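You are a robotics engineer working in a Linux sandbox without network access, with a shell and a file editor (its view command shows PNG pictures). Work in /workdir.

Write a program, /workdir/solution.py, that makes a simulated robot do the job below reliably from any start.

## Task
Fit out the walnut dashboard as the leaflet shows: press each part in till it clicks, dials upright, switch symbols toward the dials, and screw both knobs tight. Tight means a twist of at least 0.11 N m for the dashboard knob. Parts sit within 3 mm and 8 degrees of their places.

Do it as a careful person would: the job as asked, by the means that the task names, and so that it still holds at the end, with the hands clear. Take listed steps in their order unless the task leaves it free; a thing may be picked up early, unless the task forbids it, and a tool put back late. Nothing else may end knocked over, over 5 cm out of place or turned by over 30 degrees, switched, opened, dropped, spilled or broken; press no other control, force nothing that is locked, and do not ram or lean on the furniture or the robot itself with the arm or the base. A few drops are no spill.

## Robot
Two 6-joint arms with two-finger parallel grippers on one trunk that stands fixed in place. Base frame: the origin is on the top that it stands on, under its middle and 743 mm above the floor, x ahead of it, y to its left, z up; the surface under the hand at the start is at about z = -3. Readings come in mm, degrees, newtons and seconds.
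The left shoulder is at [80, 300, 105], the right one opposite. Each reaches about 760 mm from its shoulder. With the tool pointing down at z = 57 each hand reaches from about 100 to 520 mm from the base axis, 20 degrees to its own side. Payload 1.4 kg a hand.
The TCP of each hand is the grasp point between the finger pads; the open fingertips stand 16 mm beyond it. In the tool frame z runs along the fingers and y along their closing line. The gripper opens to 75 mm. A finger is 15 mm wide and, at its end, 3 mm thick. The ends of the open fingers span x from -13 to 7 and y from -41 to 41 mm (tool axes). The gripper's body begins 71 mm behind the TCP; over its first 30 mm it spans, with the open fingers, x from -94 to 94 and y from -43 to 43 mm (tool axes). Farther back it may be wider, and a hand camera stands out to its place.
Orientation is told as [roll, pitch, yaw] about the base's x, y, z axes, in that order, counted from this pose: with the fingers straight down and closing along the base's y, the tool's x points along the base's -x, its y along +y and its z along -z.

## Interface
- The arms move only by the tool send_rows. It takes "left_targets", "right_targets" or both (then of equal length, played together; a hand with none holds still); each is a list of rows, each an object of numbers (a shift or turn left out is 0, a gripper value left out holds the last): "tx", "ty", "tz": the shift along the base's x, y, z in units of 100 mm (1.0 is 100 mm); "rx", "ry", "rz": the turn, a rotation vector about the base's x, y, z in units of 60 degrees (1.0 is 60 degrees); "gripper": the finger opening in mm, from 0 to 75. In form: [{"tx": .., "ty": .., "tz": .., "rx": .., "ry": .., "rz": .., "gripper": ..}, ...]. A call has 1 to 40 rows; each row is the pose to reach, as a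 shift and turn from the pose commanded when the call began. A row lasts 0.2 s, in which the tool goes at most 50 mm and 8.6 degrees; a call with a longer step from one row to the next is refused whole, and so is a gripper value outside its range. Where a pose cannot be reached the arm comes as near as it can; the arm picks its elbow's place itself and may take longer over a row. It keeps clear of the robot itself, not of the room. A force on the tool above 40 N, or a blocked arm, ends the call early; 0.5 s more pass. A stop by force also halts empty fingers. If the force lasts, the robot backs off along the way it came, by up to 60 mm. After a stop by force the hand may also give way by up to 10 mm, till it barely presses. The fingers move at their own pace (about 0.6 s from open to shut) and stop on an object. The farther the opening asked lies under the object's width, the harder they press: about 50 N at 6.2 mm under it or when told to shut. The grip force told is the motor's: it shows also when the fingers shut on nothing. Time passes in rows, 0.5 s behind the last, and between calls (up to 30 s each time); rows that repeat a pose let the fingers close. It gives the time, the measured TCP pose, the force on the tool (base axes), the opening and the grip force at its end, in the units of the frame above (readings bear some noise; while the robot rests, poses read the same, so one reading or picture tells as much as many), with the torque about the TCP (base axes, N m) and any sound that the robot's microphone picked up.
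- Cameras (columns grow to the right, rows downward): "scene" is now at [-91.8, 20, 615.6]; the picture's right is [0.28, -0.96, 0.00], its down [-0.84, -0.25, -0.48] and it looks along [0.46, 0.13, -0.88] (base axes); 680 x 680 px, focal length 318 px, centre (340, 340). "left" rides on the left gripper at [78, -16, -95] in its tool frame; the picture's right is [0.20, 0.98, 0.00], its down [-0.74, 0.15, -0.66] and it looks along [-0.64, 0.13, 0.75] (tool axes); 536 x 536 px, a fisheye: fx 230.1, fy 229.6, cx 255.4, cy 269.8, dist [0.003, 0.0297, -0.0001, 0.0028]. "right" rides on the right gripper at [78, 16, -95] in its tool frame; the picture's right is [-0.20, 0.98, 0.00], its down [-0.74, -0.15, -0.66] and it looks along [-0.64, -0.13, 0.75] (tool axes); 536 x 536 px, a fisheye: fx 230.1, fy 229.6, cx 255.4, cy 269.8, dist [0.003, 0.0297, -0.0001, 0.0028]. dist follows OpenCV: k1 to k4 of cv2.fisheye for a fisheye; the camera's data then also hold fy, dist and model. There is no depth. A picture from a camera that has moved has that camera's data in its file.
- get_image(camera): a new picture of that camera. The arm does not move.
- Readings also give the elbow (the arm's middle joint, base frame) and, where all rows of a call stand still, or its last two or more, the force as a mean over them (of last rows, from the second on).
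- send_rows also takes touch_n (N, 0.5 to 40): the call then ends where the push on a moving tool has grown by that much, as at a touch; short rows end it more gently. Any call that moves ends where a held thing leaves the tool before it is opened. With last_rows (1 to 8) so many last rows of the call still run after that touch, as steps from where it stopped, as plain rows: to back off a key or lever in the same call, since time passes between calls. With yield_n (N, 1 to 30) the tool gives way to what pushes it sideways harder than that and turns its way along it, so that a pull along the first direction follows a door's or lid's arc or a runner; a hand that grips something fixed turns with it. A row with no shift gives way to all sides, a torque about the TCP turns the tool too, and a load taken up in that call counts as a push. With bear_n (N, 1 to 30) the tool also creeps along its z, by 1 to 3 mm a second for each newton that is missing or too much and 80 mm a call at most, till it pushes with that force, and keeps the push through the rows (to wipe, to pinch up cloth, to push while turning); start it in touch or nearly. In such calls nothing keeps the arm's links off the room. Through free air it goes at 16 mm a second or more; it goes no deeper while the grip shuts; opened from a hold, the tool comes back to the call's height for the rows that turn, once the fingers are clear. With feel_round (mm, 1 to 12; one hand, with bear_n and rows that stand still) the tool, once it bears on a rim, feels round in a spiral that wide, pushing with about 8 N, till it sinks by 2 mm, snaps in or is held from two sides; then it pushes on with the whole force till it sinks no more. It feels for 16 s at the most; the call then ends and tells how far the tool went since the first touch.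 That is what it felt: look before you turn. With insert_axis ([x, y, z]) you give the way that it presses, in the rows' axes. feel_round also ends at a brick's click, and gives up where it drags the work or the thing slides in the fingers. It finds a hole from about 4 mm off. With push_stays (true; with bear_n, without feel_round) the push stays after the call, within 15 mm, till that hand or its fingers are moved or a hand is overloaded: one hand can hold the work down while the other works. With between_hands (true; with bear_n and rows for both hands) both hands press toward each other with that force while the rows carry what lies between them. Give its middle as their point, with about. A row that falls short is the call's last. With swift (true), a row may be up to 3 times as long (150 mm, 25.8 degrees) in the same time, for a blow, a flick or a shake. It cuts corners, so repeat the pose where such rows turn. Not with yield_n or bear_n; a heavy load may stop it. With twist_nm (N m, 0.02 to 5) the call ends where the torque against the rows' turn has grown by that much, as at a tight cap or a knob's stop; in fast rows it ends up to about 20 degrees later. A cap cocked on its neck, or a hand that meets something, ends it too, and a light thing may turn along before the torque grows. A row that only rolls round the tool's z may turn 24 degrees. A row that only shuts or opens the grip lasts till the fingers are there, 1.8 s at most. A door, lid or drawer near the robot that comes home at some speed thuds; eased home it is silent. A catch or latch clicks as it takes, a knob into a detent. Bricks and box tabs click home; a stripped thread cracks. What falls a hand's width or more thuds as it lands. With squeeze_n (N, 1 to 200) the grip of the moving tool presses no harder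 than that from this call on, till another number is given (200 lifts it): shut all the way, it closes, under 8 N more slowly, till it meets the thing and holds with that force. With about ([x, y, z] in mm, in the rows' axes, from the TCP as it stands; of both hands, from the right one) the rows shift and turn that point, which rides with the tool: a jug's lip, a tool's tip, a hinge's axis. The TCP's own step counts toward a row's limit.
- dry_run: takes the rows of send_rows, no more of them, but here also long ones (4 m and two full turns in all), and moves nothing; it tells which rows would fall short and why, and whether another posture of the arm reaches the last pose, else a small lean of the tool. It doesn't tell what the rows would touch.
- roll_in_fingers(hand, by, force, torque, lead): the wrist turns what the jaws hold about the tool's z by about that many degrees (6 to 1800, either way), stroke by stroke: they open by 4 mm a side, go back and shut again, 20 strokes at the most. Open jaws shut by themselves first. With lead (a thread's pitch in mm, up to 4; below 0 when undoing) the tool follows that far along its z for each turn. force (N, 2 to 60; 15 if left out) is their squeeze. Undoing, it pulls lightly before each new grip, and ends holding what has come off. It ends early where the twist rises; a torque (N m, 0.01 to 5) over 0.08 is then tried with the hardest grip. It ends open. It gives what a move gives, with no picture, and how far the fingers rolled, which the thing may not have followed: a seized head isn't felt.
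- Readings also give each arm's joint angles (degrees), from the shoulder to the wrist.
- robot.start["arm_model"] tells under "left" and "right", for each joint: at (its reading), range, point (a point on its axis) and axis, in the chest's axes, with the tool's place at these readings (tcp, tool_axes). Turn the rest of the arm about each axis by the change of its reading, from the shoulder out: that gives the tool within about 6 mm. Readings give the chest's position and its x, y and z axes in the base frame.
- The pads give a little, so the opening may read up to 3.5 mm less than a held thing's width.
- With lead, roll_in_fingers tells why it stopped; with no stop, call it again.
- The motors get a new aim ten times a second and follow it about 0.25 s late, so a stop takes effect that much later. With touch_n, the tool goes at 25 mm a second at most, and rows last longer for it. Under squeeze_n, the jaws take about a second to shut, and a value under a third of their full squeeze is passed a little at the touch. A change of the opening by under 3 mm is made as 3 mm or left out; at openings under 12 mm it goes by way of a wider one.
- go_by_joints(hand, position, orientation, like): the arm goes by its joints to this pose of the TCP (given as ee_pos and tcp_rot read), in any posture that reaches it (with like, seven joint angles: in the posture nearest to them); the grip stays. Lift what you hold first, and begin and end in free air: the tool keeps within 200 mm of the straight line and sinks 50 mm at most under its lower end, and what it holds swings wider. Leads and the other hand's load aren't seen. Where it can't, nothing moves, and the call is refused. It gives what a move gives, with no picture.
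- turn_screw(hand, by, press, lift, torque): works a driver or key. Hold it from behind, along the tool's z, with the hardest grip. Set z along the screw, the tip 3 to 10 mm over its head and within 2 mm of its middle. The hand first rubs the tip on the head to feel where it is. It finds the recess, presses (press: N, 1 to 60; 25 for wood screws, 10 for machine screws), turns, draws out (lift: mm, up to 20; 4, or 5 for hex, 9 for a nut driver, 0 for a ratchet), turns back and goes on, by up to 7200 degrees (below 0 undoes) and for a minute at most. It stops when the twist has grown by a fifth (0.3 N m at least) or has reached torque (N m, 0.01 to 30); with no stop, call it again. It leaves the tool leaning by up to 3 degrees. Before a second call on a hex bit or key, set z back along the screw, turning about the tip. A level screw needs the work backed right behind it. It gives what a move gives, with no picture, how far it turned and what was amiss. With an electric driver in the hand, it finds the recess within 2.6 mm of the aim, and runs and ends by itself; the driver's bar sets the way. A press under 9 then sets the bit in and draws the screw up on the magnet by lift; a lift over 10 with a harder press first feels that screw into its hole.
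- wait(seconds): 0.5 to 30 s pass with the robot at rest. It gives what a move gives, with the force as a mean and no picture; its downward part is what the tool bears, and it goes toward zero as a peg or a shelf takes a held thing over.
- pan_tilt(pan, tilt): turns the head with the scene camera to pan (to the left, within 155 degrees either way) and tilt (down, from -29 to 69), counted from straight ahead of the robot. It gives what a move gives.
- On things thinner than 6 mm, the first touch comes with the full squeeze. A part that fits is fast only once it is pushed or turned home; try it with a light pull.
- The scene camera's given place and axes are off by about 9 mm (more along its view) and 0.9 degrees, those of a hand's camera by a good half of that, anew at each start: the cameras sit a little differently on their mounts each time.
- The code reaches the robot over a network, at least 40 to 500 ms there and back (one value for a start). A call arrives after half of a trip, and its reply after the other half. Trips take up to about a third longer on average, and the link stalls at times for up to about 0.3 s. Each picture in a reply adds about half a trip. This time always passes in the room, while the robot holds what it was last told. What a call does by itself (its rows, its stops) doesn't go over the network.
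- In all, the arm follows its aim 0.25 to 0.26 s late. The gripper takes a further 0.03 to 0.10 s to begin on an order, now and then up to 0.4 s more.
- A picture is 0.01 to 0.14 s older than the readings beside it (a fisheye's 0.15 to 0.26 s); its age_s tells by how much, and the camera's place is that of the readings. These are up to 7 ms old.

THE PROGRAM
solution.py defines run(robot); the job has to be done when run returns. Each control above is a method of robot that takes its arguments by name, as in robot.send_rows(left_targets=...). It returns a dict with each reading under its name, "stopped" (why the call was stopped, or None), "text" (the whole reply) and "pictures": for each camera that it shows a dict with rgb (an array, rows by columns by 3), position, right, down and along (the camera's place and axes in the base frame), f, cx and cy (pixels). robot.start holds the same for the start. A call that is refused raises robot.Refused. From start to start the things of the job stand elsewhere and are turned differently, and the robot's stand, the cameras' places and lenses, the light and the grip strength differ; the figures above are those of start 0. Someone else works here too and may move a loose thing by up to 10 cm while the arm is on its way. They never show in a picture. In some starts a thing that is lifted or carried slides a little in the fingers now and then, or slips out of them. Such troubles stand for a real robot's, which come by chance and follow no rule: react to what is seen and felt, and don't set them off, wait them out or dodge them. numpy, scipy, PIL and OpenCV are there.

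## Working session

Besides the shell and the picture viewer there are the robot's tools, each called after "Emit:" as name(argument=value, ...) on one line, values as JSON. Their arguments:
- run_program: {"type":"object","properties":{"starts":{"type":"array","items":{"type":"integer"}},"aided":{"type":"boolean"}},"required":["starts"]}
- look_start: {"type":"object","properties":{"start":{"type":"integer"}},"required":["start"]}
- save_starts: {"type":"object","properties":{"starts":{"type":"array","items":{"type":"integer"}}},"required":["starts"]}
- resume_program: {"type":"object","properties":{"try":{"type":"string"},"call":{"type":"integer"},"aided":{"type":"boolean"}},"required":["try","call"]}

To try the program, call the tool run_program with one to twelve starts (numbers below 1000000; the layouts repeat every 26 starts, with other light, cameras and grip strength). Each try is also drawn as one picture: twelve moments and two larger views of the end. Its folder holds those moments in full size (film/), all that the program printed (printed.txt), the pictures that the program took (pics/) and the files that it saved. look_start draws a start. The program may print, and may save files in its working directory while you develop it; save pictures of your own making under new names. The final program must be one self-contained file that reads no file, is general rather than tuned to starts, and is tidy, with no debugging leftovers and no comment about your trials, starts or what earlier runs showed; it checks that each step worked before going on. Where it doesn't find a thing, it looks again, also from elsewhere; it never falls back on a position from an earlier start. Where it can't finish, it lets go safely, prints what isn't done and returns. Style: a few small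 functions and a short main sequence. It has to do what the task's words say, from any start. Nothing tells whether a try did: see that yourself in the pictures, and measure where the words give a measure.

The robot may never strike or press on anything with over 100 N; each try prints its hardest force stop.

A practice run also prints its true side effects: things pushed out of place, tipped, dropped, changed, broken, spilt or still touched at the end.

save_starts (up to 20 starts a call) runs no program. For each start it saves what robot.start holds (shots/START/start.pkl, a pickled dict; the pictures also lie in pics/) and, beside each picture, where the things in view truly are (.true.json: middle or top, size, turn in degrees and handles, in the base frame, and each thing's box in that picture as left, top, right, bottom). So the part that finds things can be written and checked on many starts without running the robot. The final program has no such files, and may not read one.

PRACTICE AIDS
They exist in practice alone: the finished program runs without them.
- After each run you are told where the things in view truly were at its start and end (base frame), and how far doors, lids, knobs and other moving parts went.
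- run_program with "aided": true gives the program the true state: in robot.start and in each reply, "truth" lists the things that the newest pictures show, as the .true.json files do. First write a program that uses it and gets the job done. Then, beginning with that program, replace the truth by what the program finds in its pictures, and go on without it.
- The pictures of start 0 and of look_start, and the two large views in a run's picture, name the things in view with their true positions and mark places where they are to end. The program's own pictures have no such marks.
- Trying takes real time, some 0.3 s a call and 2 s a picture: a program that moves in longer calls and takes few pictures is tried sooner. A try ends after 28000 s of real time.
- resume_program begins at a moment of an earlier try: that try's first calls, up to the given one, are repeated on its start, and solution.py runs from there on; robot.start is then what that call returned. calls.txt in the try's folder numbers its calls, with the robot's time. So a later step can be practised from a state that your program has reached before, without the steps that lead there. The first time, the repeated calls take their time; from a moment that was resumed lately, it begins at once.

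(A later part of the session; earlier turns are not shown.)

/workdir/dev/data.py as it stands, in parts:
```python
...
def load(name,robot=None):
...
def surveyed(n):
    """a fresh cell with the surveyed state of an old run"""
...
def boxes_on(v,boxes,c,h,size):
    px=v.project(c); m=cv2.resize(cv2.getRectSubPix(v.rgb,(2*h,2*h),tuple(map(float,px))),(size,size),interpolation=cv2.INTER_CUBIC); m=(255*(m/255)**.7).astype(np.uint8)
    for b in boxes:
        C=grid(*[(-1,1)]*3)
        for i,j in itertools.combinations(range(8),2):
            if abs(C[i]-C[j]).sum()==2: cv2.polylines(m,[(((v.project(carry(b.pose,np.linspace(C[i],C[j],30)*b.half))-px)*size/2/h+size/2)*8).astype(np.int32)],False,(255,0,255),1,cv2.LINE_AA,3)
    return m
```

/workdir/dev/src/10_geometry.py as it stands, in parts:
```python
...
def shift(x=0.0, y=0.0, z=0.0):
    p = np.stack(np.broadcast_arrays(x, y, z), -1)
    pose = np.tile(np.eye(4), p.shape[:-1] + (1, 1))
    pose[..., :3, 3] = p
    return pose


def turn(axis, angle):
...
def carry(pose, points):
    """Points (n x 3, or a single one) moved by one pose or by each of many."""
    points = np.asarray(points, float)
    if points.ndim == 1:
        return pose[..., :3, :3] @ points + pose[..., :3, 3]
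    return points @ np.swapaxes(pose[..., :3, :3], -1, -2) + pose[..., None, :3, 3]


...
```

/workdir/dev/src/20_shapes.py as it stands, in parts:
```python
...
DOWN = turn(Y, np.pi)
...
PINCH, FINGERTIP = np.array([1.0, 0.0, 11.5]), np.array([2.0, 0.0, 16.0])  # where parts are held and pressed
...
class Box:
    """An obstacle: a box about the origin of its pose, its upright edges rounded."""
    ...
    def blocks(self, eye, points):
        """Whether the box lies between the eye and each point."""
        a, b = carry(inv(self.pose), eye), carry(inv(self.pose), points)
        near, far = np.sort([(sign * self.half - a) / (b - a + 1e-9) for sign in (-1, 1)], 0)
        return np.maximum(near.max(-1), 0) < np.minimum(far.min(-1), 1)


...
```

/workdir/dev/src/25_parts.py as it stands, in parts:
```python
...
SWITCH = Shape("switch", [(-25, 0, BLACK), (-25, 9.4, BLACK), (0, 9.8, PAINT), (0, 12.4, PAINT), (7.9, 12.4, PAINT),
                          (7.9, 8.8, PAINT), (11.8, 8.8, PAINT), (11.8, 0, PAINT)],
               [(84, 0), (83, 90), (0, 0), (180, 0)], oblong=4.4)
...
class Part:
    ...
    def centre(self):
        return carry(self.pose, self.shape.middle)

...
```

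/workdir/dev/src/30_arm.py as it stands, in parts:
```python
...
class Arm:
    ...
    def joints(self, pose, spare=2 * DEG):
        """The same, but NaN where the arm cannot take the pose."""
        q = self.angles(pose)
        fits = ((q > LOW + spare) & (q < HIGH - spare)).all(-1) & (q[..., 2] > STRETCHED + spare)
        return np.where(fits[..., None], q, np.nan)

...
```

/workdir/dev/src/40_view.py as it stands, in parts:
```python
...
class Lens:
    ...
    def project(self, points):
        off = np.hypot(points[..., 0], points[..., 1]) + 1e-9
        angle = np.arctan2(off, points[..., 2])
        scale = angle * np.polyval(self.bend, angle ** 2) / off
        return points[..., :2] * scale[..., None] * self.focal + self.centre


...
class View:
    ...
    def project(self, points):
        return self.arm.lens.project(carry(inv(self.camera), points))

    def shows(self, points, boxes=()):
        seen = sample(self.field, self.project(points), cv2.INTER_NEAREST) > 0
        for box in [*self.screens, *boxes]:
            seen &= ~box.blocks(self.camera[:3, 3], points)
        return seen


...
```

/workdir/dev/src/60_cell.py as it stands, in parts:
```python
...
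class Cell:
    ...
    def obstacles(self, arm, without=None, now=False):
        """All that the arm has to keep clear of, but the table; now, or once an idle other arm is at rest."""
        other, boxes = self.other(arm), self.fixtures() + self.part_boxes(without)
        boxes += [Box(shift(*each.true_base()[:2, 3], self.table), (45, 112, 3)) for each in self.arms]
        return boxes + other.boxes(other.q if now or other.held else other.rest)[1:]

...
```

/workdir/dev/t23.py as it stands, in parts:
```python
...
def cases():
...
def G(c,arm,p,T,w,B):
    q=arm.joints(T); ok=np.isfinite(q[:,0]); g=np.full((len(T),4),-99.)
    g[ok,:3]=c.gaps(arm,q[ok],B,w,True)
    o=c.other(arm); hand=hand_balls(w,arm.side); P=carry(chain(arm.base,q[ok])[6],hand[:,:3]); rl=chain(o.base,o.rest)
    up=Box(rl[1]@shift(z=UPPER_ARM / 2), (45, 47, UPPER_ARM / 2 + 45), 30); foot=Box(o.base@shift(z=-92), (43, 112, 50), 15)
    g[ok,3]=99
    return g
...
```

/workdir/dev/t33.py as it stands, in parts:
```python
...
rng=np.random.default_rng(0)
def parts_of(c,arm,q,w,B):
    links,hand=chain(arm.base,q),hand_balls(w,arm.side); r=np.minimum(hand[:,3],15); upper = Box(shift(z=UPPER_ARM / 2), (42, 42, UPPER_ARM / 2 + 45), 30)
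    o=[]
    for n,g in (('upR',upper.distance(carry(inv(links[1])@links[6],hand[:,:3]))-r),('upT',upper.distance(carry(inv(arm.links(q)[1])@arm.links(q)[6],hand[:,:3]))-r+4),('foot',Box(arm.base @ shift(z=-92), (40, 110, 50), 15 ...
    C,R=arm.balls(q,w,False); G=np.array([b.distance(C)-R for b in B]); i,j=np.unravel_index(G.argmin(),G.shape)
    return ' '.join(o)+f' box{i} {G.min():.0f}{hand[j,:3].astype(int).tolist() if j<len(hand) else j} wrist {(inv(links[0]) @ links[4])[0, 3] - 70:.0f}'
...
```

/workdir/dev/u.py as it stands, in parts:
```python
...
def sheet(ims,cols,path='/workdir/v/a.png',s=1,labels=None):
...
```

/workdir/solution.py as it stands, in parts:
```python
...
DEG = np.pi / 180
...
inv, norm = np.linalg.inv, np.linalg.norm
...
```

```bash
cd /workdir/dev; cat t23.py; echo ------; cat t33.py; echo ------; cat data.py; echo -----; cat t10.py; echo ----; cat fake.py; echo ----; cat m6.py; echo ---; cat summ.py
```

```text
from data import *
def cases():
    for run,n,name in (('016_start16',1055,'yellow switch'),('016_start17',882,'red switch')):
        c=cell_of(run,n); p=[x for x in c.parts if x.name==name][0]
        p.pose=list(records(run,n,n+5,['inspect']))[-1].pose; yield run,c,p
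    c,V=surveyed(8)
    for p in c.parts[:6]: p.pose=c.panel@shift(*p.place)
    l=c.parts[8]; l.pose=shift(163,-310,c.table)@turn(Z,1.)@LAMP.rests[0]
    yield '8',c,l
    for p in c.parts[:10]: p.pose=c.panel@shift(*p.place)
    yield '8',c,c.parts[10]
def open_boxes(c,arm,p):
    B=c.obstacles(arm,p)[1:]
    return B+[Box(c.panel@shift(z=-6),(235,95,6),20),Box(c.panel@shift(z=-36),(235,70,36))]+[Box(c.panel@shift(s*229,0,-36),(8,90,36)) for s in(-1,1)]
def G(c,arm,p,T,w,B):
    q=arm.joints(T); ok=np.isfinite(q[:,0]); g=np.full((len(T),4),-99.)
    g[ok,:3]=c.gaps(arm,q[ok],B,w,True)
    o=c.other(arm); hand=hand_balls(w,arm.side); P=carry(chain(arm.base,q[ok])[6],hand[:,:3]); rl=chain(o.base,o.rest)
    up=Box(rl[1]@shift(z=UPPER_ARM / 2), (45, 47, UPPER_ARM / 2 + 45), 30); foot=Box(o.base@shift(z=-92), (43, 112, 50), 15)
    g[ok,3]=99
    return g
if __name__=='__main__':
  rng=np.random.default_rng(0)
  for run,c,p in cases():
    N=40000
    for arm in c.arms:
        B=c.obstacles(arm,p)
        for mode in ('pinch','tip'):
            spin,pitch,roll=rng.uniform([0,-70,-30 if mode=='pinch' else -60],[360,70,30 if mode=='pinch' else 60],(N,3)).T*DEG
            R=turn(Z,spin)@turn(Y,pitch)@turn(X,roll)@DOWN
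            if mode=='pinch':
                T=shift(*p.centre())@shift(z=rng.uniform(0,7,N))@R@shift(*-PINCH)
                across=carry(inv(T)@p.pose,p.shape.edges[::5])[...,1]; W=4*np.ceil(abs(across).max(1)/2+1.5)
            else: T=shift(*p.centre())@R@shift(*-FINGERTIP); W=np.zeros(N)
            g=np.zeros((N,4))
            for w in np.unique(W): g[W==w]=G(c,arm,p,T[W==w],w,B)
            m=np.minimum(g[:,[0,2,3]].min(1),np.where(g[:,1]>0,99,-99)); i=m.argmax()
            print(run,p.name,arm.name,mode,[(m>t).sum() for t in(-6,-3,0,4,8)],g[i].round(),'w',W[i],'spin,pitch,roll',(np.array([spin[i],pitch[i],roll[i]])/DEG).round(),'z',T[i,:3,2],(arm.joints(T[i])/DEG).round())
------
from t23 import *
rng=np.random.default_rng(0)
def parts_of(c,arm,q,w,B):
    links,hand=chain(arm.base,q),hand_balls(w,arm.side); r=np.minimum(hand[:,3],15); upper = Box(shift(z=UPPER_ARM / 2), (42, 42, UPPER_ARM / 2 + 45), 30)
    o=[]
    for n,g in (('upR',upper.distance(carry(inv(links[1])@links[6],hand[:,:3]))-r),('upT',upper.distance(carry(inv(arm.links(q)[1])@arm.links(q)[6],hand[:,:3]))-r+4),('foot',Box(arm.base @ shift(z=-92), (40, 110, 50), 15).distance(carry(links[6],hand[:,:3]))-r)): o.append(f'{n} {g.min():.0f}{hand[g.argmin(),:3].astype(int).tolist()}')
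    C,R=arm.balls(q,w,False); G=np.array([b.distance(C)-R for b in B]); i,j=np.unravel_index(G.argmin(),G.shape)
    return ' '.join(o)+f' box{i} {G.min():.0f}{hand[j,:3].astype(int).tolist() if j<len(hand) else j} wrist {(inv(links[0]) @ links[4])[0, 3] - 70:.0f}'
for run,c,p in list(cases())[1:3]:
    arm=c.arms[1]; B=c.obstacles(arm,p); print(run,p.centre(),carry(inv(c.panel),p.centre()),arm.errors[:6]/DEG,arm.errors[12:15])
    for dx,dy in grid((0,-8),(-30,0,30)):
        mu=None; X=rng.uniform([0,-50,-50],[360,50,50],(6000,3))
        for it in range(4):
            spin,pitch,roll=X.T*DEG; T=shift(*p.centre()+[dx,dy,0])@turn(Z,spin)@turn(Y,pitch)@turn(0,roll)@DOWN@shift(*-FINGERTIP)
            g=G(c,arm,p,T,0,B); m=g[:,[0,2]].min(1); i=np.argsort(-m)[:20]; best=X[i[0]]; X=np.repeat(X[i],50,0)+rng.normal(0,8/2**it,(1000,3))
        q=arm.joints(T[i[0]]); print(dx,dy,m.max().round(1),best.round(),(q/DEG).round(),parts_of(c,arm,q,0,B))
------
from lib import *
def load(name,robot=None):
    cell,V,log,start=undump(f'/workdir/runs/{name}/state.pkl',robot)
    for a in cell.arms: a.held=None
    if name.startswith('007'):
        adjust(cell)
        for a in cell.arms:
            cell.sightings[a]=[]
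            for v in V[a.name]: v.place(); sight_labels(cell,v,True)
        adjust(cell); cell.leaflet = cell.panel @ shift(0, 203, -PANEL_HEIGHT)
        for v in V['survey']: v.screens=v.screens[:-3]+cell.screens()
    for k in V:
        for v in V[k]: v.place()
    spots=cell.bench(30).reshape(-1,3)
    for arm in cell.arms: arm.grey=np.median(np.vstack([sample(v.rgb,v.project(spots[v.shows(spots)])) for v in V['survey'] if v.arm is arm]),0).astype(np.float32)
    T={}
    for l in log:
        for t in l[3].get('truth') or []: T[(t['name'],*t['centre'])]=t
    return cell,V,list(T.values())
NAMES={'oil':(DIAL,'yellow'),'water':(DIAL,'blue'),'fuel':(DIAL,'green'),'amps':(DIAL,'red'),'air':(VENT,'black'),'lights':(SWITCH,'white'),'wipers':(SWITCH,'blue'),'hazard':(SWITCH,'red'),'fan':(SWITCH,'green'),'fog':(SWITCH,'yellow'),'green':(LAMP,'green'),'red':(LAMP,'red'),'blue':(LAMP,'blue'),'cigar':(LIGHTER,'chrome'),'drilled':(BLOCK,'wooden')}
def kind(t): return (KNOB,'black') if 'knob' in t['name'] else NAMES.get(t['name'].split()[0])
def draw(v,shape,pose,size=240,h=None,g=.75):
    c=v.project(carry(pose,shape.middle)); h=h or int(1.25*norm(shape.half)*235/norm(v.camera[:3,3]-carry(pose,shape.middle)))+4
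    m=cv2.resize(cv2.getRectSubPix(v.rgb,(2*h,2*h),tuple(map(float,c))),(size,size),interpolation=cv2.INTER_CUBIC); m=(255*(m/255)**g).astype(np.uint8)
    e=shape.aspect(carry(inv(pose),v.camera[:3,3]))[0]; P=carry(pose,shape.edges[e])
    for p,ok in zip(v.project(P),v.shows(P)): cv2.circle(m,(((p-c)*size/2/h+size/2-.5)*8).astype(int).tolist(),7,(255,0,255) if ok else (0,255,255),-1,cv2.LINE_AA,3)
    return m
def cell_of(run,n=0):
    F=sorted(glob.glob(f'/workdir/runs/{run}/c[0-9]*.pkl')); f=[x for x in F if int(x[-8:-4])<=n] or F[:1]
    return undump(f[-1]) if f else undump(f'/workdir/runs/{run}/state.pkl')[0]
def records(run,lo=0,hi=1e9,tags=None):
    cell=cell_of(run,9999); A={a.name:a for a in cell.arms}
    for f in sorted(glob.glob(f'/workdir/runs/{run}/tr/*.pkl')):
        n,tag=os.path.basename(f)[:-4].split('_')
        if not lo<=int(n)<=hi or (tags and tag not in tags): continue
        n,tag,shape,colour,pose,VV,keep,truth=undump(f); V=[]
        for d in VV: v=View.__new__(View); v.__dict__.update(d); v.arm=A[d['arm']]; V.append(v)
        yield types.SimpleNamespace(run=run,n=n,tag=tag,shape=shape,colour=colour,pose=pose,views=V,keep=keep,truth=truth)
def surveyed(n):
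    """a fresh cell with the surveyed state of an old run"""
    from fake import Fake
    old,V=undump(glob.glob(f'/workdir/dev/S_0*_start{n}.pkl')[0])
    cell=Cell(Spy(Fake(n))); cell.panel,cell.leaflet=old.panel,old.leaflet
    for a,b in zip(cell.arms,old.arms): a.errors=b.errors; a.grey=b.grey
    cell.parts=[Part(*j) for j in JOBS]+[Part(BLOCK,'wooden')]
    for p,o in zip(cell.parts,old.parts): p.pose=o.pose
    return cell,V
def boxes_on(v,boxes,c,h,size):
    px=v.project(c); m=cv2.resize(cv2.getRectSubPix(v.rgb,(2*h,2*h),tuple(map(float,px))),(size,size),interpolation=cv2.INTER_CUBIC); m=(255*(m/255)**.7).astype(np.uint8)
    for b in boxes:
        C=grid(*[(-1,1)]*3)
        for i,j in itertools.combinations(range(8),2):
            if abs(C[i]-C[j]).sum()==2: cv2.polylines(m,[(((v.project(carry(b.pose,np.linspace(C[i],C[j],30)*b.half))-px)*size/2/h+size/2)*8).astype(np.int32)],False,(255,0,255),1,cv2.LINE_AA,3)
    return m
-----
# offline smoke test of the skills with vision stubbed
from data import *
from fake import Fake
import lib
n=int(sys.argv[1]); cell,V=surveyed(n); robot=cell.robot
lib.locate=lambda views,part,*a,**k:(1,part.pose); lib.facing=lambda v,p,pose:(pose,1)
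g0=Arm.grip; W=[0]
def grip(s,o,**k): g0(s,o or W[0],**k)
Arm.grip=grip; p0=lib.pick
def pick(cell,part,m): W[0]=min(m.widths[1]-3,m.opening-6); p0(cell,part,m)
lib.pick=pick
d0=lib.put_down
def pd(cell,arm,goal): p=arm.held; d0(cell,arm,goal); p.pose=goal
lib.put_down=pd
t0=lib.twist; TW=[0]
lib.is_caught=lambda a:True
def tw(a,d,*x,**k): t0(a,d); TW[0]+=d; return .5*(TW[0]>400)
lib.twist=tw
R0=Cell.route; RT=[]
def rt(s,arm,goal,w):
    t=time.time(); r=R0(s,arm,goal,w); RT.append((time.time()-t,len(r or [])))
    if not r: print('NOROUTE',arm.name,arm.q/DEG,goal/DEG,s.gaps(arm,np.array([arm.q,goal]),s.obstacles(arm,now=True),w).ravel())
    return r
Cell.route=rt; lib.register=lambda c,v:v; lib.refine=lambda views,shape,pose,*a,**k:(pose,1); lib.dump=lambda *a:0
pr0=lib.press
def pr(cell,p):
    try: pr0(cell,p)
    except Setback as e:
        if 'click' not in str(e): raise
    p.done=True
lib.press=pr
os.makedirs(f'/tmp/f{n}',exist_ok=True); os.chdir(f'/tmp/f{n}') or ('/tmp'); open('trace.txt','w')
for a in cell.arms: a.line(shift(z=135 - a.tool()[2, 3]) @ a.tool())
t=time.time()
for i in list(map(int,sys.argv[2:])) or range(17):
    p=cell.parts[i]; TW[0]=0
    if p.pose is None: continue
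    fit(cell,p)
    for a in cell.arms: a.held=None
    p.pose=cell.panel@shift(*p.place)
T=open('trace.txt').read()
RT=np.array(RT); print(n,'calls',robot.n,robot.pics,robot._r.rows,int(time.time()-t),RT.max(0),np.bincount(RT[:,1].astype(int)),'plans',T.count(' plan '),'pinches',[l for l in T.splitlines() if ' pinch ' in l])
----
# kinematic stand-in for offline smoke tests
from lib import *
class Fake:
    class Refused(Exception): pass
    def __init__(s,n):
        s.start=pickle.load(open(f'/workdir/shots/{n}/start.pkl','rb')); s.r={k:v for k,v in s.start.items() if k!='pictures'}; s.r['stopped']=None; s.r['text']=''; s.rows=0
        s.P={}
        for h in('left','right'):
            r,p,y=DEG*np.array(s.r[h+'_tcp_rot']); s.P[h]=shift(*s.r[h+'_ee_pos'])@turn(Z,y)@turn(Y,p)@turn(X,r)@DOWN
        s.P0=dict(s.P)
    def go_by_joints(s,**k): return dict(s.r)
    def wait(s,**k): return dict(s.r)
    def get_image(s,camera):
        p=dict(s.start['pictures'][camera]); C=s.P[camera]@inv(s.P0[camera])@camera_pose(p)
        p.update(position=C[:3,3],right=C[:3,0],down=C[:3,1],along=C[:3,2]); return {'pictures':{camera:p}}
    def send_rows(s,**k):
        for h in('left','right'):
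            if h+'_targets' in k:
                P0=s.P[h]; last=P0
                for r in k[h+'_targets']:
                    P=nudge(np.r_[0,0,0,np.array([r['rx'],r['ry'],r['rz']])*60*DEG])@P0; P[:3,3]=P0[:3,3]+100*np.array([r['tx'],r['ty'],r['tz']])
                    assert norm((P-last)[:3,3])<50 and norm(rotvec(P,last))<8.6*DEG,(P,last); last=P; s.rows+=1
                    if 'gripper' in r: s.r[h+'_width']=r['gripper']
                s.P[h]=last; s.r[h+'_ee_pos']=last[:3,3].tolist(); s.r[h+'_tcp_rot']=Rotation.from_matrix((last@DOWN)[:3,:3]).as_euler('xyz',True).tolist()
        return dict(s.r)
----
def screw(cell, arm):
    part, arm.held = arm.held, None; robot = cell.robot
    def st(tag):
        robot.get_image(camera=arm.name)
        t = min((t for t in robot.truth if 'knob' in t['name']), key=lambda t: norm(t['centre'] - axis[:3, 3]), default=dict(centre=0, yaw=0, tilt=0))
        trace(tag, t['centre'], t['yaw'], t['tilt'], {k: v for k, v in t.items() if k not in ('centre', 'yaw', 'tilt', 'name', 'size', 'box', 'foot_top_z')})
    def rd(): return f"{rotvec(arm.tool(), arm.aimed())[2] / DEG:.1f}/{arm.reply[arm.name + '_wrist_torque'][2]:.2f}/{arm.width:.1f}"
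    T = arm.tool(); axis = shift(*(T @ arm.hold)[:3, 3]); grip = carry(arm.hold, [0, 0, 17]); st('on')
    spun = lambda a, P: axis @ turn(Z, -a * DEG) @ inv(axis) @ P
    for k, sq in enumerate([12] * 14 + [8, 16, 20, 30, 40, 50]):
        if k:
            arm.grip(44); arm.line(spun(0, T)); arm.approach(spun(-60, shift(z=-min(k, 8) * 0.35) @ T), grip, (0.6, 1)); arm.grip(0, squeeze_n=sq)
        A = shift(z=-4) @ arm.aimed(); out = []
        for a in range(20, 121 if k else 61, 20):
            arm.line(spun(a, A)); out.append(rd())
        trace('stroke', k, sq, arm.reply[arm.name + '_grip_force'], *out, carry(arm.tool(), grip) - axis[:3, 3]); st('  ')
        arm.glide(z=4)
    arm.grip(44); arm.glide(z=40); st('end')
    part.entered = part.done = True


def run(robot):
    robot = Spy(robot); cell = revive('/workdir/runs/012_start1/c0459.pkl', robot); look_away(robot)
    try:
        fit(cell, cell.parts[15])
    finally:
        dump((cell, robot.log), 'state.pkl')
---
import sys,re,glob,collections,numpy as np
np.set_printoptions(suppress=True,precision=1,linewidth=200)
num=lambda s:[float(x) for x in re.findall(r'-?\d+\.?\d*',s)]
for d in sorted(sum((glob.glob(f'/workdir/runs/{a}*') for a in sys.argv[1:]),[]),key=lambda d:(d[:18],int(d.split('start')[1]))):
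    try: L=[l.rstrip().split(' ',2)+[''] for l in open(d+'/trace.txt')]
    except OSError: continue
    by=collections.defaultdict(list)
    for l in L: by[l[1]].append((int(l[0]),l[2]))
    pk=[(n,s.split()[1],int(num(s)[0])) for n,s in by['peck']]; many=[f'{n}:{s}{a+1}' for (n,s,a),nx in zip(pk,pk[1:]+[(0,0,0)]) if a>0 and nx[2]==0]
    pf=[num(s)[-1] for n,s in by['press']] or [0]
    print(d[14:],'calls',L[-1][0],'plans',len(by['plan']),'pinch',[n for n,s in by['pinch']],'pecks',*many,f'press {min(pf):.0f}-{max(pf):.0f}','surv',[(n,s) if s!='[]' else n for n,s in by['survey']])
    odd=[]
    for n,s in by['SETBACK']: odd.append(f'{n} !{s}')
    for n,s in by['before']:
        v=num(s)
        if v[0]<.3 or np.linalg.norm(v[5:8])>6: odd.append(f'{n} before {s.split()[1]} {v[0]} d{np.linalg.norm(v[5:8]):.0f}')
    for n,s in by['grip']:
        v=num(s)
        if np.linalg.norm(v[:3])>2.5: odd.append(f'{n} grip {v[:3]}')
    for n,s in by['hold']:
        v=num(s)
        if v[0]<.3 or np.linalg.norm(v[5:8])>4 or np.linalg.norm(v[8:11])>12: odd.append(f'{n} hold {s.split()[1]} {v[0]} d{np.linalg.norm(v[5:8]):.0f} a{np.linalg.norm(v[8:11]):.0f}')
    for n,s in by['!']:
        if 'snap' not in s: odd.append(f'{n} '+re.sub(r'.*\(row \d+: ','',s)[:70])
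    for n,s in by['tighten']: odd.append(f'{n} T{s}')
    odd.sort(key=lambda s:int(s.split()[0])); print('   ','; '.join(odd)[:1300])
```

Emit:
look_start(start=17)

```text
t: 0.0
left_ee_pos: [397.7, 296.4, 110.5]
left_tcp_rot: [-0.3, 1.2, -0.1]
left_wrist_force: [0.9, -0.2, -0.4]
left_wrist_torque: [-0.03, 0.02, -0.01]
left_width: 75.0
left_grip_force: 0.1
left_joint angles: [0.4, 25.7, 0.0, 76.4, 79.1, 89.7, 0.3]
left_elbow: [194.9, 298.9, 343.0]
right_ee_pos: [395.5, -297.1, 119.1]
right_tcp_rot: [0.1, 2.6, -0.2]
right_wrist_force: [-0.1, 0.8, 0.1]
right_wrist_torque: [0.01, 0.02, 0.01]
right_width: 75.0
right_grip_force: 0.0
right_joint angles: [0.3, 26.7, 0.0, 73.4, 82.5, 89.8, 0.5]
right_elbow: [198.9, -298.9, 341.1]
chest position: [-0.0, 0.1, 105.0]
chest axes: [[1.0, 0.0, 0.0], [0.0, 1.0, 0.0], [0.0, 0.0, 1.0]]
head pan, tilt: [-19.8, 65.9]
pictures: runs/017_start17/pics/000_scene.png, runs/017_start17/pics/000_right.png, runs/017_start17/pics/000_left.png
```

View /workdir/runs/017_start17/pics/000_scene.png

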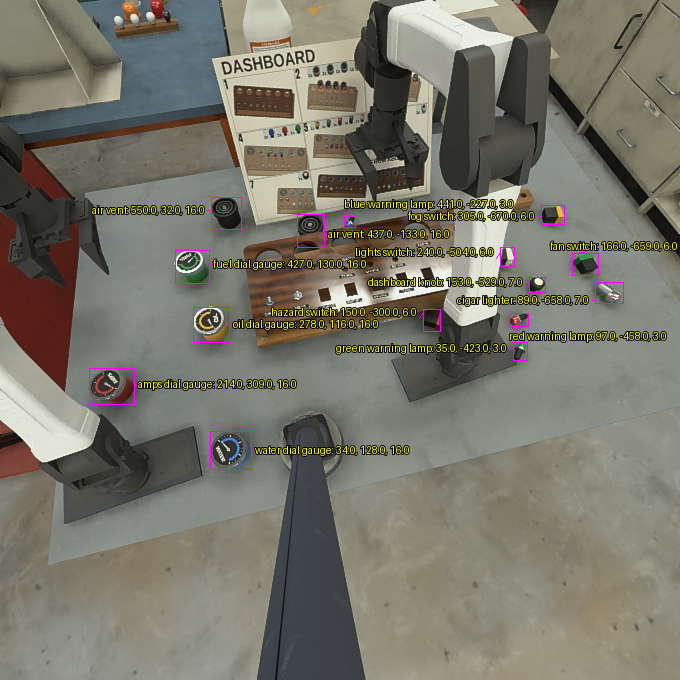

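```bash
cd /workdir/dev; python t23.py 2>&1 | tail -20; cat full.py; grep -n "" ../runs/016_start17/trace.txt | awk -F: '{print $2}' | awk '$1>=880 && $1<=900' | cut -c1-200
```

```text
016_start16 yellow switch left pinch [np.int64(0), np.int64(0), np.int64(0), np.int64(0), np.int64(0)] [-13.   1. -13.  99.] w 48.0 spin,pitch,roll [359.  -7. -26.] z [ 0.1  -0.44 -0.89] [-78.  46.  65.  37.   3. -76.]
016_start16 yellow switch left tip [np.int64(180), np.int64(69), np.int64(1), np.int64(0), np.int64(0)] [ 2.  8.  0. 99.] w 0.0 spin,pitch,roll [288. -33. -23.] z [-0.22 -0.6  -0.77] [-75.  47.  66.  29.  24.  -5.]
016_start16 yellow switch right pinch [np.int64(138), np.int64(66), np.int64(28), np.int64(8), np.int64(0)] [ 7.  7.  8. 99.] w 48.0 spin,pitch,roll [93. 24. 10.] z [-0.15 -0.42 -0.9 ] [ 55.  -1. 140.  68.   9. -35.]
016_start16 yellow switch right tip [np.int64(1151), np.int64(832), np.int64(554), np.int64(301), np.int64(133)] [18.  8. 19. 99.] w 0.0 spin,pitch,roll [329. -33. -30.] z [ 0.15 -0.67 -0.72] [ 58.  -3. 141.  78.  31. 107.]
016_start17 red switch left pinch [np.int64(0), np.int64(0), np.int64(0), np.int64(0), np.int64(0)] [-26.   8. -26.  99.] w 52.0 spin,pitch,roll [273. -48. -10.] z [-0.12 -0.74 -0.66] [-78.  47.  71.  13.  14.   5.]
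016_start17 red switch left tip [np.int64(0), np.int64(0), np.int64(0), np.int64(0), np.int64(0)] [-12.   8. -11.  99.] w 0.0 spin,pitch,roll [279. -41. -14.] z [-0.14 -0.67 -0.73] [-78.  52.  59.  25.  15.   2.]
016_start17 red switch right pinch [np.int64(0), np.int64(0), np.int64(0), np.int64(0), np.int64(0)] [-14.   8. -13.  99.] w 52.0 spin,pitch,roll [341. -10.  -5.] z [ 0.14 -0.15 -0.98] [  4. -36. 152.  60.   8.  26.]
016_start17 red switch right tip [np.int64(13), np.int64(0), np.int64(0), np.int64(0), np.int64(0)] [-4.  9. -4. 99.] w 0.0 spin,pitch,roll [122.  14.  18.] z [-0.13 -0.35 -0.93] [ 44. -14. 149.  69.   8. -71.]
8 blue lamp left pinch [np.int64(0), np.int64(0), np.int64(0), np.int64(0), np.int64(0)] [-13.   1. -12.  99.] w 44.0 spin,pitch,roll [301. -50. -14.] z [ 0.17 -0.76 -0.63] [-79.  46.  75.   8.  -1.  -9.]
8 blue lamp left tip [np.int64(3), np.int64(0), np.int64(0), np.int64(0), np.int64(0)] [-3.  5. -4. 99.] w 0.0 spin,pitch,roll [307. -45. -20.] z [ 0.13 -0.73 -0.67] [-78.  48.  71.  14.   2. -14.]
8 blue lamp right pinch [np.int64(0), np.int64(0), np.int64(0), np.int64(0), np.int64(0)] [-6.  1. -8. 99.] w 36.0 spin,pitch,roll [ 86.  37. -11.] z [ 0.14 -0.61 -0.78] [ 60.  -2. 151.  61.  25. -23.]
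8 blue lamp right tip [np.int64(5), np.int64(0), np.int64(0), np.int64(0), np.int64(0)] [-5.  6. -5. 99.] w 0.0 spin,pitch,roll [118.  15.  16.] z [-0.13 -0.34 -0.93] [ 42. -17. 150.  67.  10. -73.]
8 blue switch left pinch [np.int64(0), np.int64(0), np.int64(0), np.int64(0), np.int64(0)] [-45.   1. -14.  99.] w 56.0 spin,pitch,roll [310. -49. -25.] z [ 0.12 -0.79 -0.6 ] [-80.  68.  35.  24.   3. -15.]
8 blue switch left tip [np.int64(0), np.int64(0), np.int64(0), np.int64(0), np.int64(0)] [-23.   2. -12.  99.] w 0.0 spin,pitch,roll [328. -41. -49.] z [-0.04 -0.87 -0.5 ] [-76.  63.  53.   6.  16. -29.]
8 blue switch right pinch [np.int64(156), np.int64(57), np.int64(13), np.int64(1), np.int64(0)] [ 4.  1.  5. 99.] w 56.0 spin,pitch,roll [349. -27.  21.] z [ 0.49  0.27 -0.83] [-70. -22. 147.  61. -32. -66.]
8 blue switch right tip [np.int64(1536), np.int64(1005), np.int64(656), np.int64(309), np.int64(112)] [12.  9. 12. 99.] w 0.0 spin,pitch,roll [263.   8.  16.] z [ 0.3   0.1  -0.95] [-75. -22. 149.  54. -17.  22.]
from data import *
o=[];lab=[]
for spec in sys.argv[1:]:
    run,n=spec.split(':')[:2]; cell=cell_of(run,int(n))
    for r in records(run,int(n),int(n)):
        for v in r.views[-int((spec.split(':')+[2])[2]):]:
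            m=cv2.resize(v.rgb,None,fx=1.6,fy=1.6,interpolation=cv2.INTER_CUBIC); f=lambda P:((v.project(P)*1.6+.3)*8).astype(np.int32)
            for L in LABELS: cv2.polylines(m,[f(carry(cell.panel,L+np.array([(-15,-3.75,0),(15,-3.75,0),(15,3.75,0),(-15,3.75,0)])))],True,(0,255,0),1,cv2.LINE_AA,3)
            for p in named_labels(cell,v,True)[1]: cv2.circle(m,(p*1.6).astype(int).tolist(),3,(255,0,0),-1)
            cv2.drawContours(m,cv2.findContours(cv2.resize(v.field,None,fx=1.6,fy=1.6),cv2.RETR_LIST,cv2.CHAIN_APPROX_NONE)[0],-1,(0,255,255),1)
            if r.pose is not None:
                for p in f(carry(r.pose,r.shape.edges[r.shape.aspect(carry(inv(r.pose),v.camera[:3,3]))[0]])): cv2.circle(m,p.tolist(),5,(255,0,255),-1,cv2.LINE_AA,3)
            o.append(m); lab.append(spec)
sheet(o,2,labels=lab)
882 ! send_rows None heard
882 press blue switch right 0.44 1 [0.5 0. -1.4] 19.53 -0.10 [-1.3 -0.5 15.5]
883 ==== red switch
885 inspect red switch 0.66 [153.3 -302.7 7. ] tilt 84
887 inspect red switch 0.66 [153. -302.8 7. ] tilt 84
887 SETBACK red switch no way to take it
889 inspect red switch 0.71 [152.5 -303.4 7. ] tilt 84
891 inspect red switch 0.68 [152.5 -303.5 7. ] tilt 84
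891 SETBACK red switch no way to take it
893 inspect red switch 0.74 [153.7 -303.7 7. ] tilt 84
895 inspect red switch 0.73 [153.1 -303.7 7. ] tilt 84
895 SETBACK red switch no way to take it
897 inspect red switch 0.67 [153.2 -303.8 7. ] tilt 84
899 inspect red switch 0.66 [153.1 -304. 7. ] tilt 84
899 SETBACK red switch no way to take it
```

```bash
cd /workdir/dev; python full.py 016_start17:887 016_start17:891 2>&1 | tail -3
```

```text
(no output)
```

View /workdir/v/a.png

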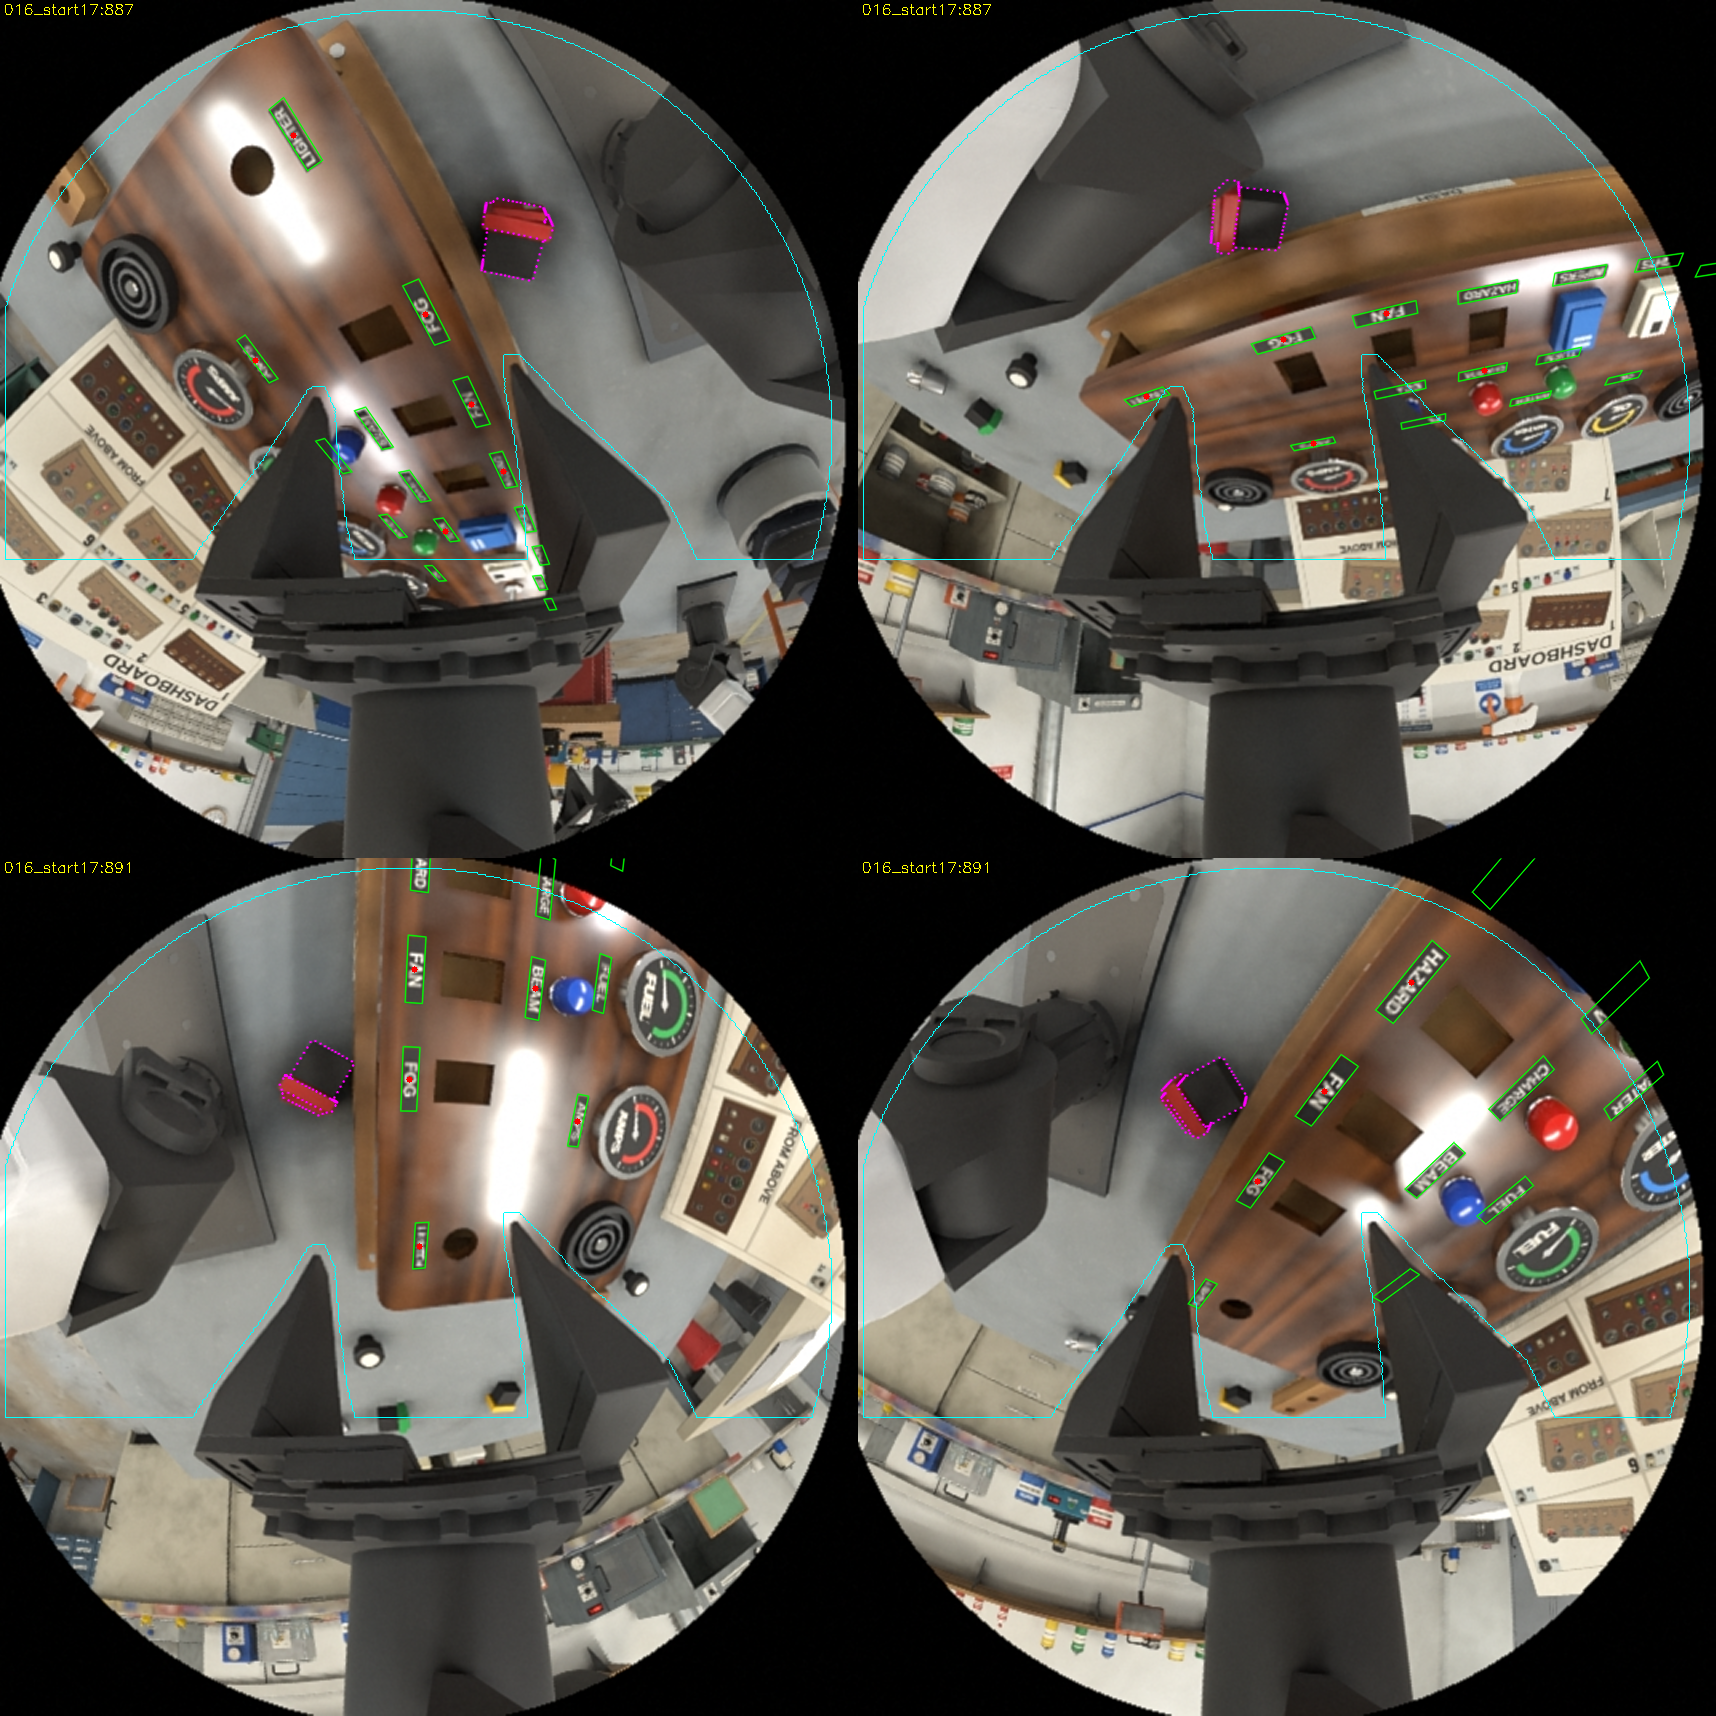

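```bash
cd /workdir/dev; cat > t34.py <<'E'
from t23 import *
exec(open('t33.py').read().split('for run,c,p')[0])
for run,c,p in cases():
  if p.name not in('red switch','blue lamp'): continue
  for yaw in ([0] if p.shape is SWITCH else [0,.8,1.6,2.4]):
   p0=p.pose; p.pose=shift(*p.centre())@turn(Z,yaw)@shift(*-p.centre())@p0
   top=carry(p.pose,p.shape.edges)[:,2].max()-p.centre()[2]
   for arm in c.arms:
    B=c.obstacles(arm,p); res=[]
    lo=np.array([-10,-28,0,-720,-70,-30]); hi=np.array([10,28,top-1,720,70,30])
    for rep in range(1):
        V=rng.uniform(lo,hi,(30000,6))
        for it in range(7):
            x,y,z=V[:,:3].T; spin,pitch,roll=V[:,3:].T*DEG
            T=shift(*p.centre())@turn(Z,spin)@shift(x,y,z)@turn(Y,pitch)@turn(0,roll)@DOWN@shift(*-PINCH)
            across=carry(inv(T)@p.pose,p.shape.edges[::15])[...,1]; W=4*np.ceil(abs(across).max(1)/2+1)
            g=np.full((len(V),4),-99.)
            for w in np.unique(W[W<=76]): g[W==w]=G(c,arm,p,T[W==w],w,B)
            m=np.minimum(g[:,[0,2]].min(1),g[:,1]*10); i=np.argsort(-m)[:40]; best=V[i[0]]
            V=np.clip(np.repeat(V[i],50,0)+rng.normal(0,1/1.5**it,(2000,6))*[3,5,2,12,8,8],lo,hi)
        q=arm.joints(T[i[0]]); print(p.name,yaw,arm.name,m.max().round(1),best.round(),W[i[0]],(q/DEG).round(),parts_of(c,arm,q,W[i[0]],B))
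   p.pose=p0
E
python t34.py 2>&1 | tail -20; python - <<'E'
import json,glob
for n in (8,):
    for f in glob.glob(f'/workdir/shots/{n}/pics/*.true.json')+glob.glob(f'/workdir/shots/{n}/*.true.json'):
        d=json.load(open(f)); 
        for t in (d if isinstance(d,list) else d.get('things',d)):
            if 'blue' in str(t): print(f,t)
E
```

```text
red switch 0 left -15.7 [  -6.    7.   13. -387.  -18.  -28.] 44.0 [-78.  54.  50.  39.   3. -48.] upR 220[-44, 0, -175] upT 222[-44, 0, -175] foot 391[89, -19, -108] box0 -14[-28, 28, -22] wrist 460
red switch 0 right -5.8 [ -2.  17.  13.   8. -13. -21.] 72.0 [ 39. -31. 151.  64.  23.  36.] upR -6[-4, -31, -77] upT -2[45, 10, -119] foot 23[-4, 47, -57] box0 -2[-46, 44, -39] wrist 52
blue lamp 0 left -5.9 [-10.   3.   8. 651. -51. -10.] 36.0 [-79.  44.  80.   6.   4.  -3.] upR 246[-44, 0, -175] upT 251[-44, 0, -175] foot 331[89, -19, -108] box0 -4[-28, 24, -22] wrist 428
blue lamp 0 right -2.5 [ 10.   2.   8. 452.  40.  -7.] 36.0 [ 64.   3. 148.  63.  24. -24.] upR -2[-4, 29, -57] upT 3[-4, 29, -57] foot -1[-44, 31, -77] box0 2[-4, -29, -57] wrist 92
blue lamp 0.8 left -2.2 [ -10.    5.    8. -419.  -49.  -15.] 24.0 [-79.  44.  78.   8.   0. -10.] upR 245[-44, 0, -175] upT 250[-44, 0, -175] foot 335[89, -19, -108] box0 1[-46, 20, -39] wrist 429
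blue lamp 0.8 right 0.2 [   9.    4.    6. -629.   39.   -5.] 28.0 [ 62.   2. 148.  63.  23. -24.] upR 0[89, 19, -108] upT 4[89, 19, -108] foot 0[-44, 31, -77] box0 446 wrist 93
blue lamp 1.6 left -5.2 [ -9.   4.   8. 308. -51. -19.] 32.0 [-79.  43.  83.   2.  -2. -14.] upR 248[-44, 0, -175] upT 253[-44, 0, -175] foot 340[89, -19, -108] box0 -2[-46, 24, -39] wrist 423
blue lamp 1.6 right -4.1 [  10.    3.    8. -269.   40.   -7.] 40.0 [ 64.   3. 148.  63.  24. -23.] upR -4[-4, 31, -57] upT 2[-4, 31, -57] foot -2[-82, 38, -59] box0 0[-4, -31, -57] wrist 93
blue lamp 2.4 left -7.6 [ -10.    3.    7. -425.  -51.  -13.] 40.0 [-78.  44.  80.   5.   4.  -5.] upR 247[-44, 0, -175] upT 251[-44, 0, -175] foot 332[89, -19, -108] box0 -6[-28, 26, -22] wrist 427
blue lamp 2.4 right -4.5 [10.  1.  8. 94. 40. -5.] 40.0 [ 64.   3. 148.  63.  23. -25.] upR -4[-4, 31, -57] upT 2[-4, 31, -57] foot -4[-82, 38, -59] box0 -0[-4, -31, -57] wrist 93
/workdir/shots/8/pics/000_scene.true.json {'name': 'blue warning lamp', 'centre': [163.0, -310.0, 7.0], 'size': [19.0, 19.0, 36.0], 'yaw': -135.0, 'tilt': 90, 'foot_top_z': [-3.0, 16.0], 'box': [413, 330, 424, 340]}
/workdir/shots/8/pics/000_right.true.json {'name': 'blue warning lamp', 'centre': [163.0, -310.0, 7.0], 'size': [19.0, 19.0, 36.0], 'yaw': -135.0, 'tilt': 90, 'foot_top_z': [-3.0, 16.0]}
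/workdir/shots/8/pics/000_left.true.json {'name': 'blue warning lamp', 'centre': [163.0, -310.0, 7.0], 'size': [19.0, 19.0, 36.0], 'yaw': -135.0, 'tilt': 90, 'foot_top_z': [-3.0, 16.0]}
```

```bash
cd /workdir/dev; grep -h " plan " ../runs/01[2-6]*/trace.txt | awk '{print $6}' | sort -n | awk '{a[int($1)]++} END{for(k in a) print k,a[k]}' | sort -n | tr '\n' ';'; echo; grep " plan " ../runs/01[2-6]*/trace.txt | awk '$6>8' | cut -c9-150; cat > t35.py <<'E'
from data import *
c,V=surveyed(8); P=np.array([163,-310,c.table+9]); o=[]
for v in V:
    print(v.arm.name,v.camera[:3,3].round(),v.shows(P),v.project(P).round(),[i for i,b in enumerate(v.screens) if b.blocks(v.camera[:3,3],P)])
    if v.arm.name=='right': o.append(boxes_on(v,[Box(shift(*P),(20,20,9))],P,60,300))
sheet(o,4)
E
python t35.py 2>&1 | tail -22; cat lib.py
```

```text
0 152;1 32;2 6;3 52;4 42;5 8;6 8;7 21;8 8;9 4;10 1;
014_start15/trace.txt:673 plan white switch right 8.75 36.80 22 22 [152.4 -63.4 12. ] tilt 84
014_start15/trace.txt:1082 plan yellow switch right 8.42 36.80 10 10 [376.4 -141.3 12. ] tilt 84
016_start17/trace.txt:793 plan blue switch right 8.68 36.80 18 18 [6.1 -696.1 7. ] tilt 84
016_start19/trace.txt:722 plan white switch right 8.65 36.80 2 2 [228.1 -332.9 5.9] tilt 84
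016_start20/trace.txt:807 plan white switch right 8.57 36.80 22 22 [97.8 124.5 7.2] tilt 84
016_start20/trace.txt:1335 plan chrome lighter right 8.84 41.70 6 6 [155.9 103.2 8.1] tilt 83
016_start20/trace.txt:1361 plan chrome lighter right 9.89 26.60 2 2 [139.4 89.9 8.1] tilt 83
016_start20/trace.txt:1367 plan chrome lighter right 10.39 41.70 2 2 [134.7 45.2 8.1] tilt 83
016_start21/trace.txt:1249 plan blue switch left 9.35 36.80 42 42 [461.2 276.3 6.2] tilt 84
016_start22/trace.txt:739 plan blue switch right 9.15 36.80 34 34 [391.8 -170.5 5.5] tilt 84
016_start22/trace.txt:1026 plan yellow switch right 8.38 36.80 -5 -5 [318. -190.4 5.5] tilt 84
016_start23/trace.txt:1059 plan blue switch right 8.55 36.80 10 10 [155.1 -537.2 7.1] tilt 84
016_start23/trace.txt:1488 plan chrome lighter right 9.74 41.70 34 34 [409.5 -519.9 8. ] tilt 83
Traceback (most recent call last):
  File "/workdir/dev/t35.py", line 4, in <module>
    print(v.arm.name,v.camera[:3,3].round(),v.shows(P),v.project(P).round(),[i for i,b in enumerate(v.screens) if b.blocks(v.camera[:3,3],P)])
          ^^^^^
AttributeError: 'str' object has no attribute 'arm'
import glob
for _f in sorted(glob.glob('/workdir/dev/src/*.py'))+['/workdir/dev/harness.py']:
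    exec(compile(open(_f).read(),_f,'exec'))
from u import *
import json
```

```bash
cd /workdir/dev; sed -i "s/^for v in V:/for v in V['survey']:/" t35.py; python t35.py 2>&1 | tail -22
```

```text
right [ 226. -515.  312.] False [370. 283.] []
right [  67. -491.  344.] False [363. 317.] []
right [ 296. -210.  335.] True [451. 192.] []
right [ 331. -379.  298.] False [449. 205.] [6]
right [ 29. -91. 350.] False [182. 375.] [4]
right [331.  20. 380.] True [ 75. 347.] []
right [ 290. -597.  362.] False [485. 308.] [6]
right [ 378. -529.  330.] False [474. 271.] [6]
right [434. -11. 326.] False [479. 317.] [6]
right [197. -85. 306.] False [217. 433.] []
left [406. 167. 293.] False [266. 527.] [6]
left [251. 453. 321.] False [769.  85.] []
left [441. 297. 332.] False [486.  36.] [6]
```

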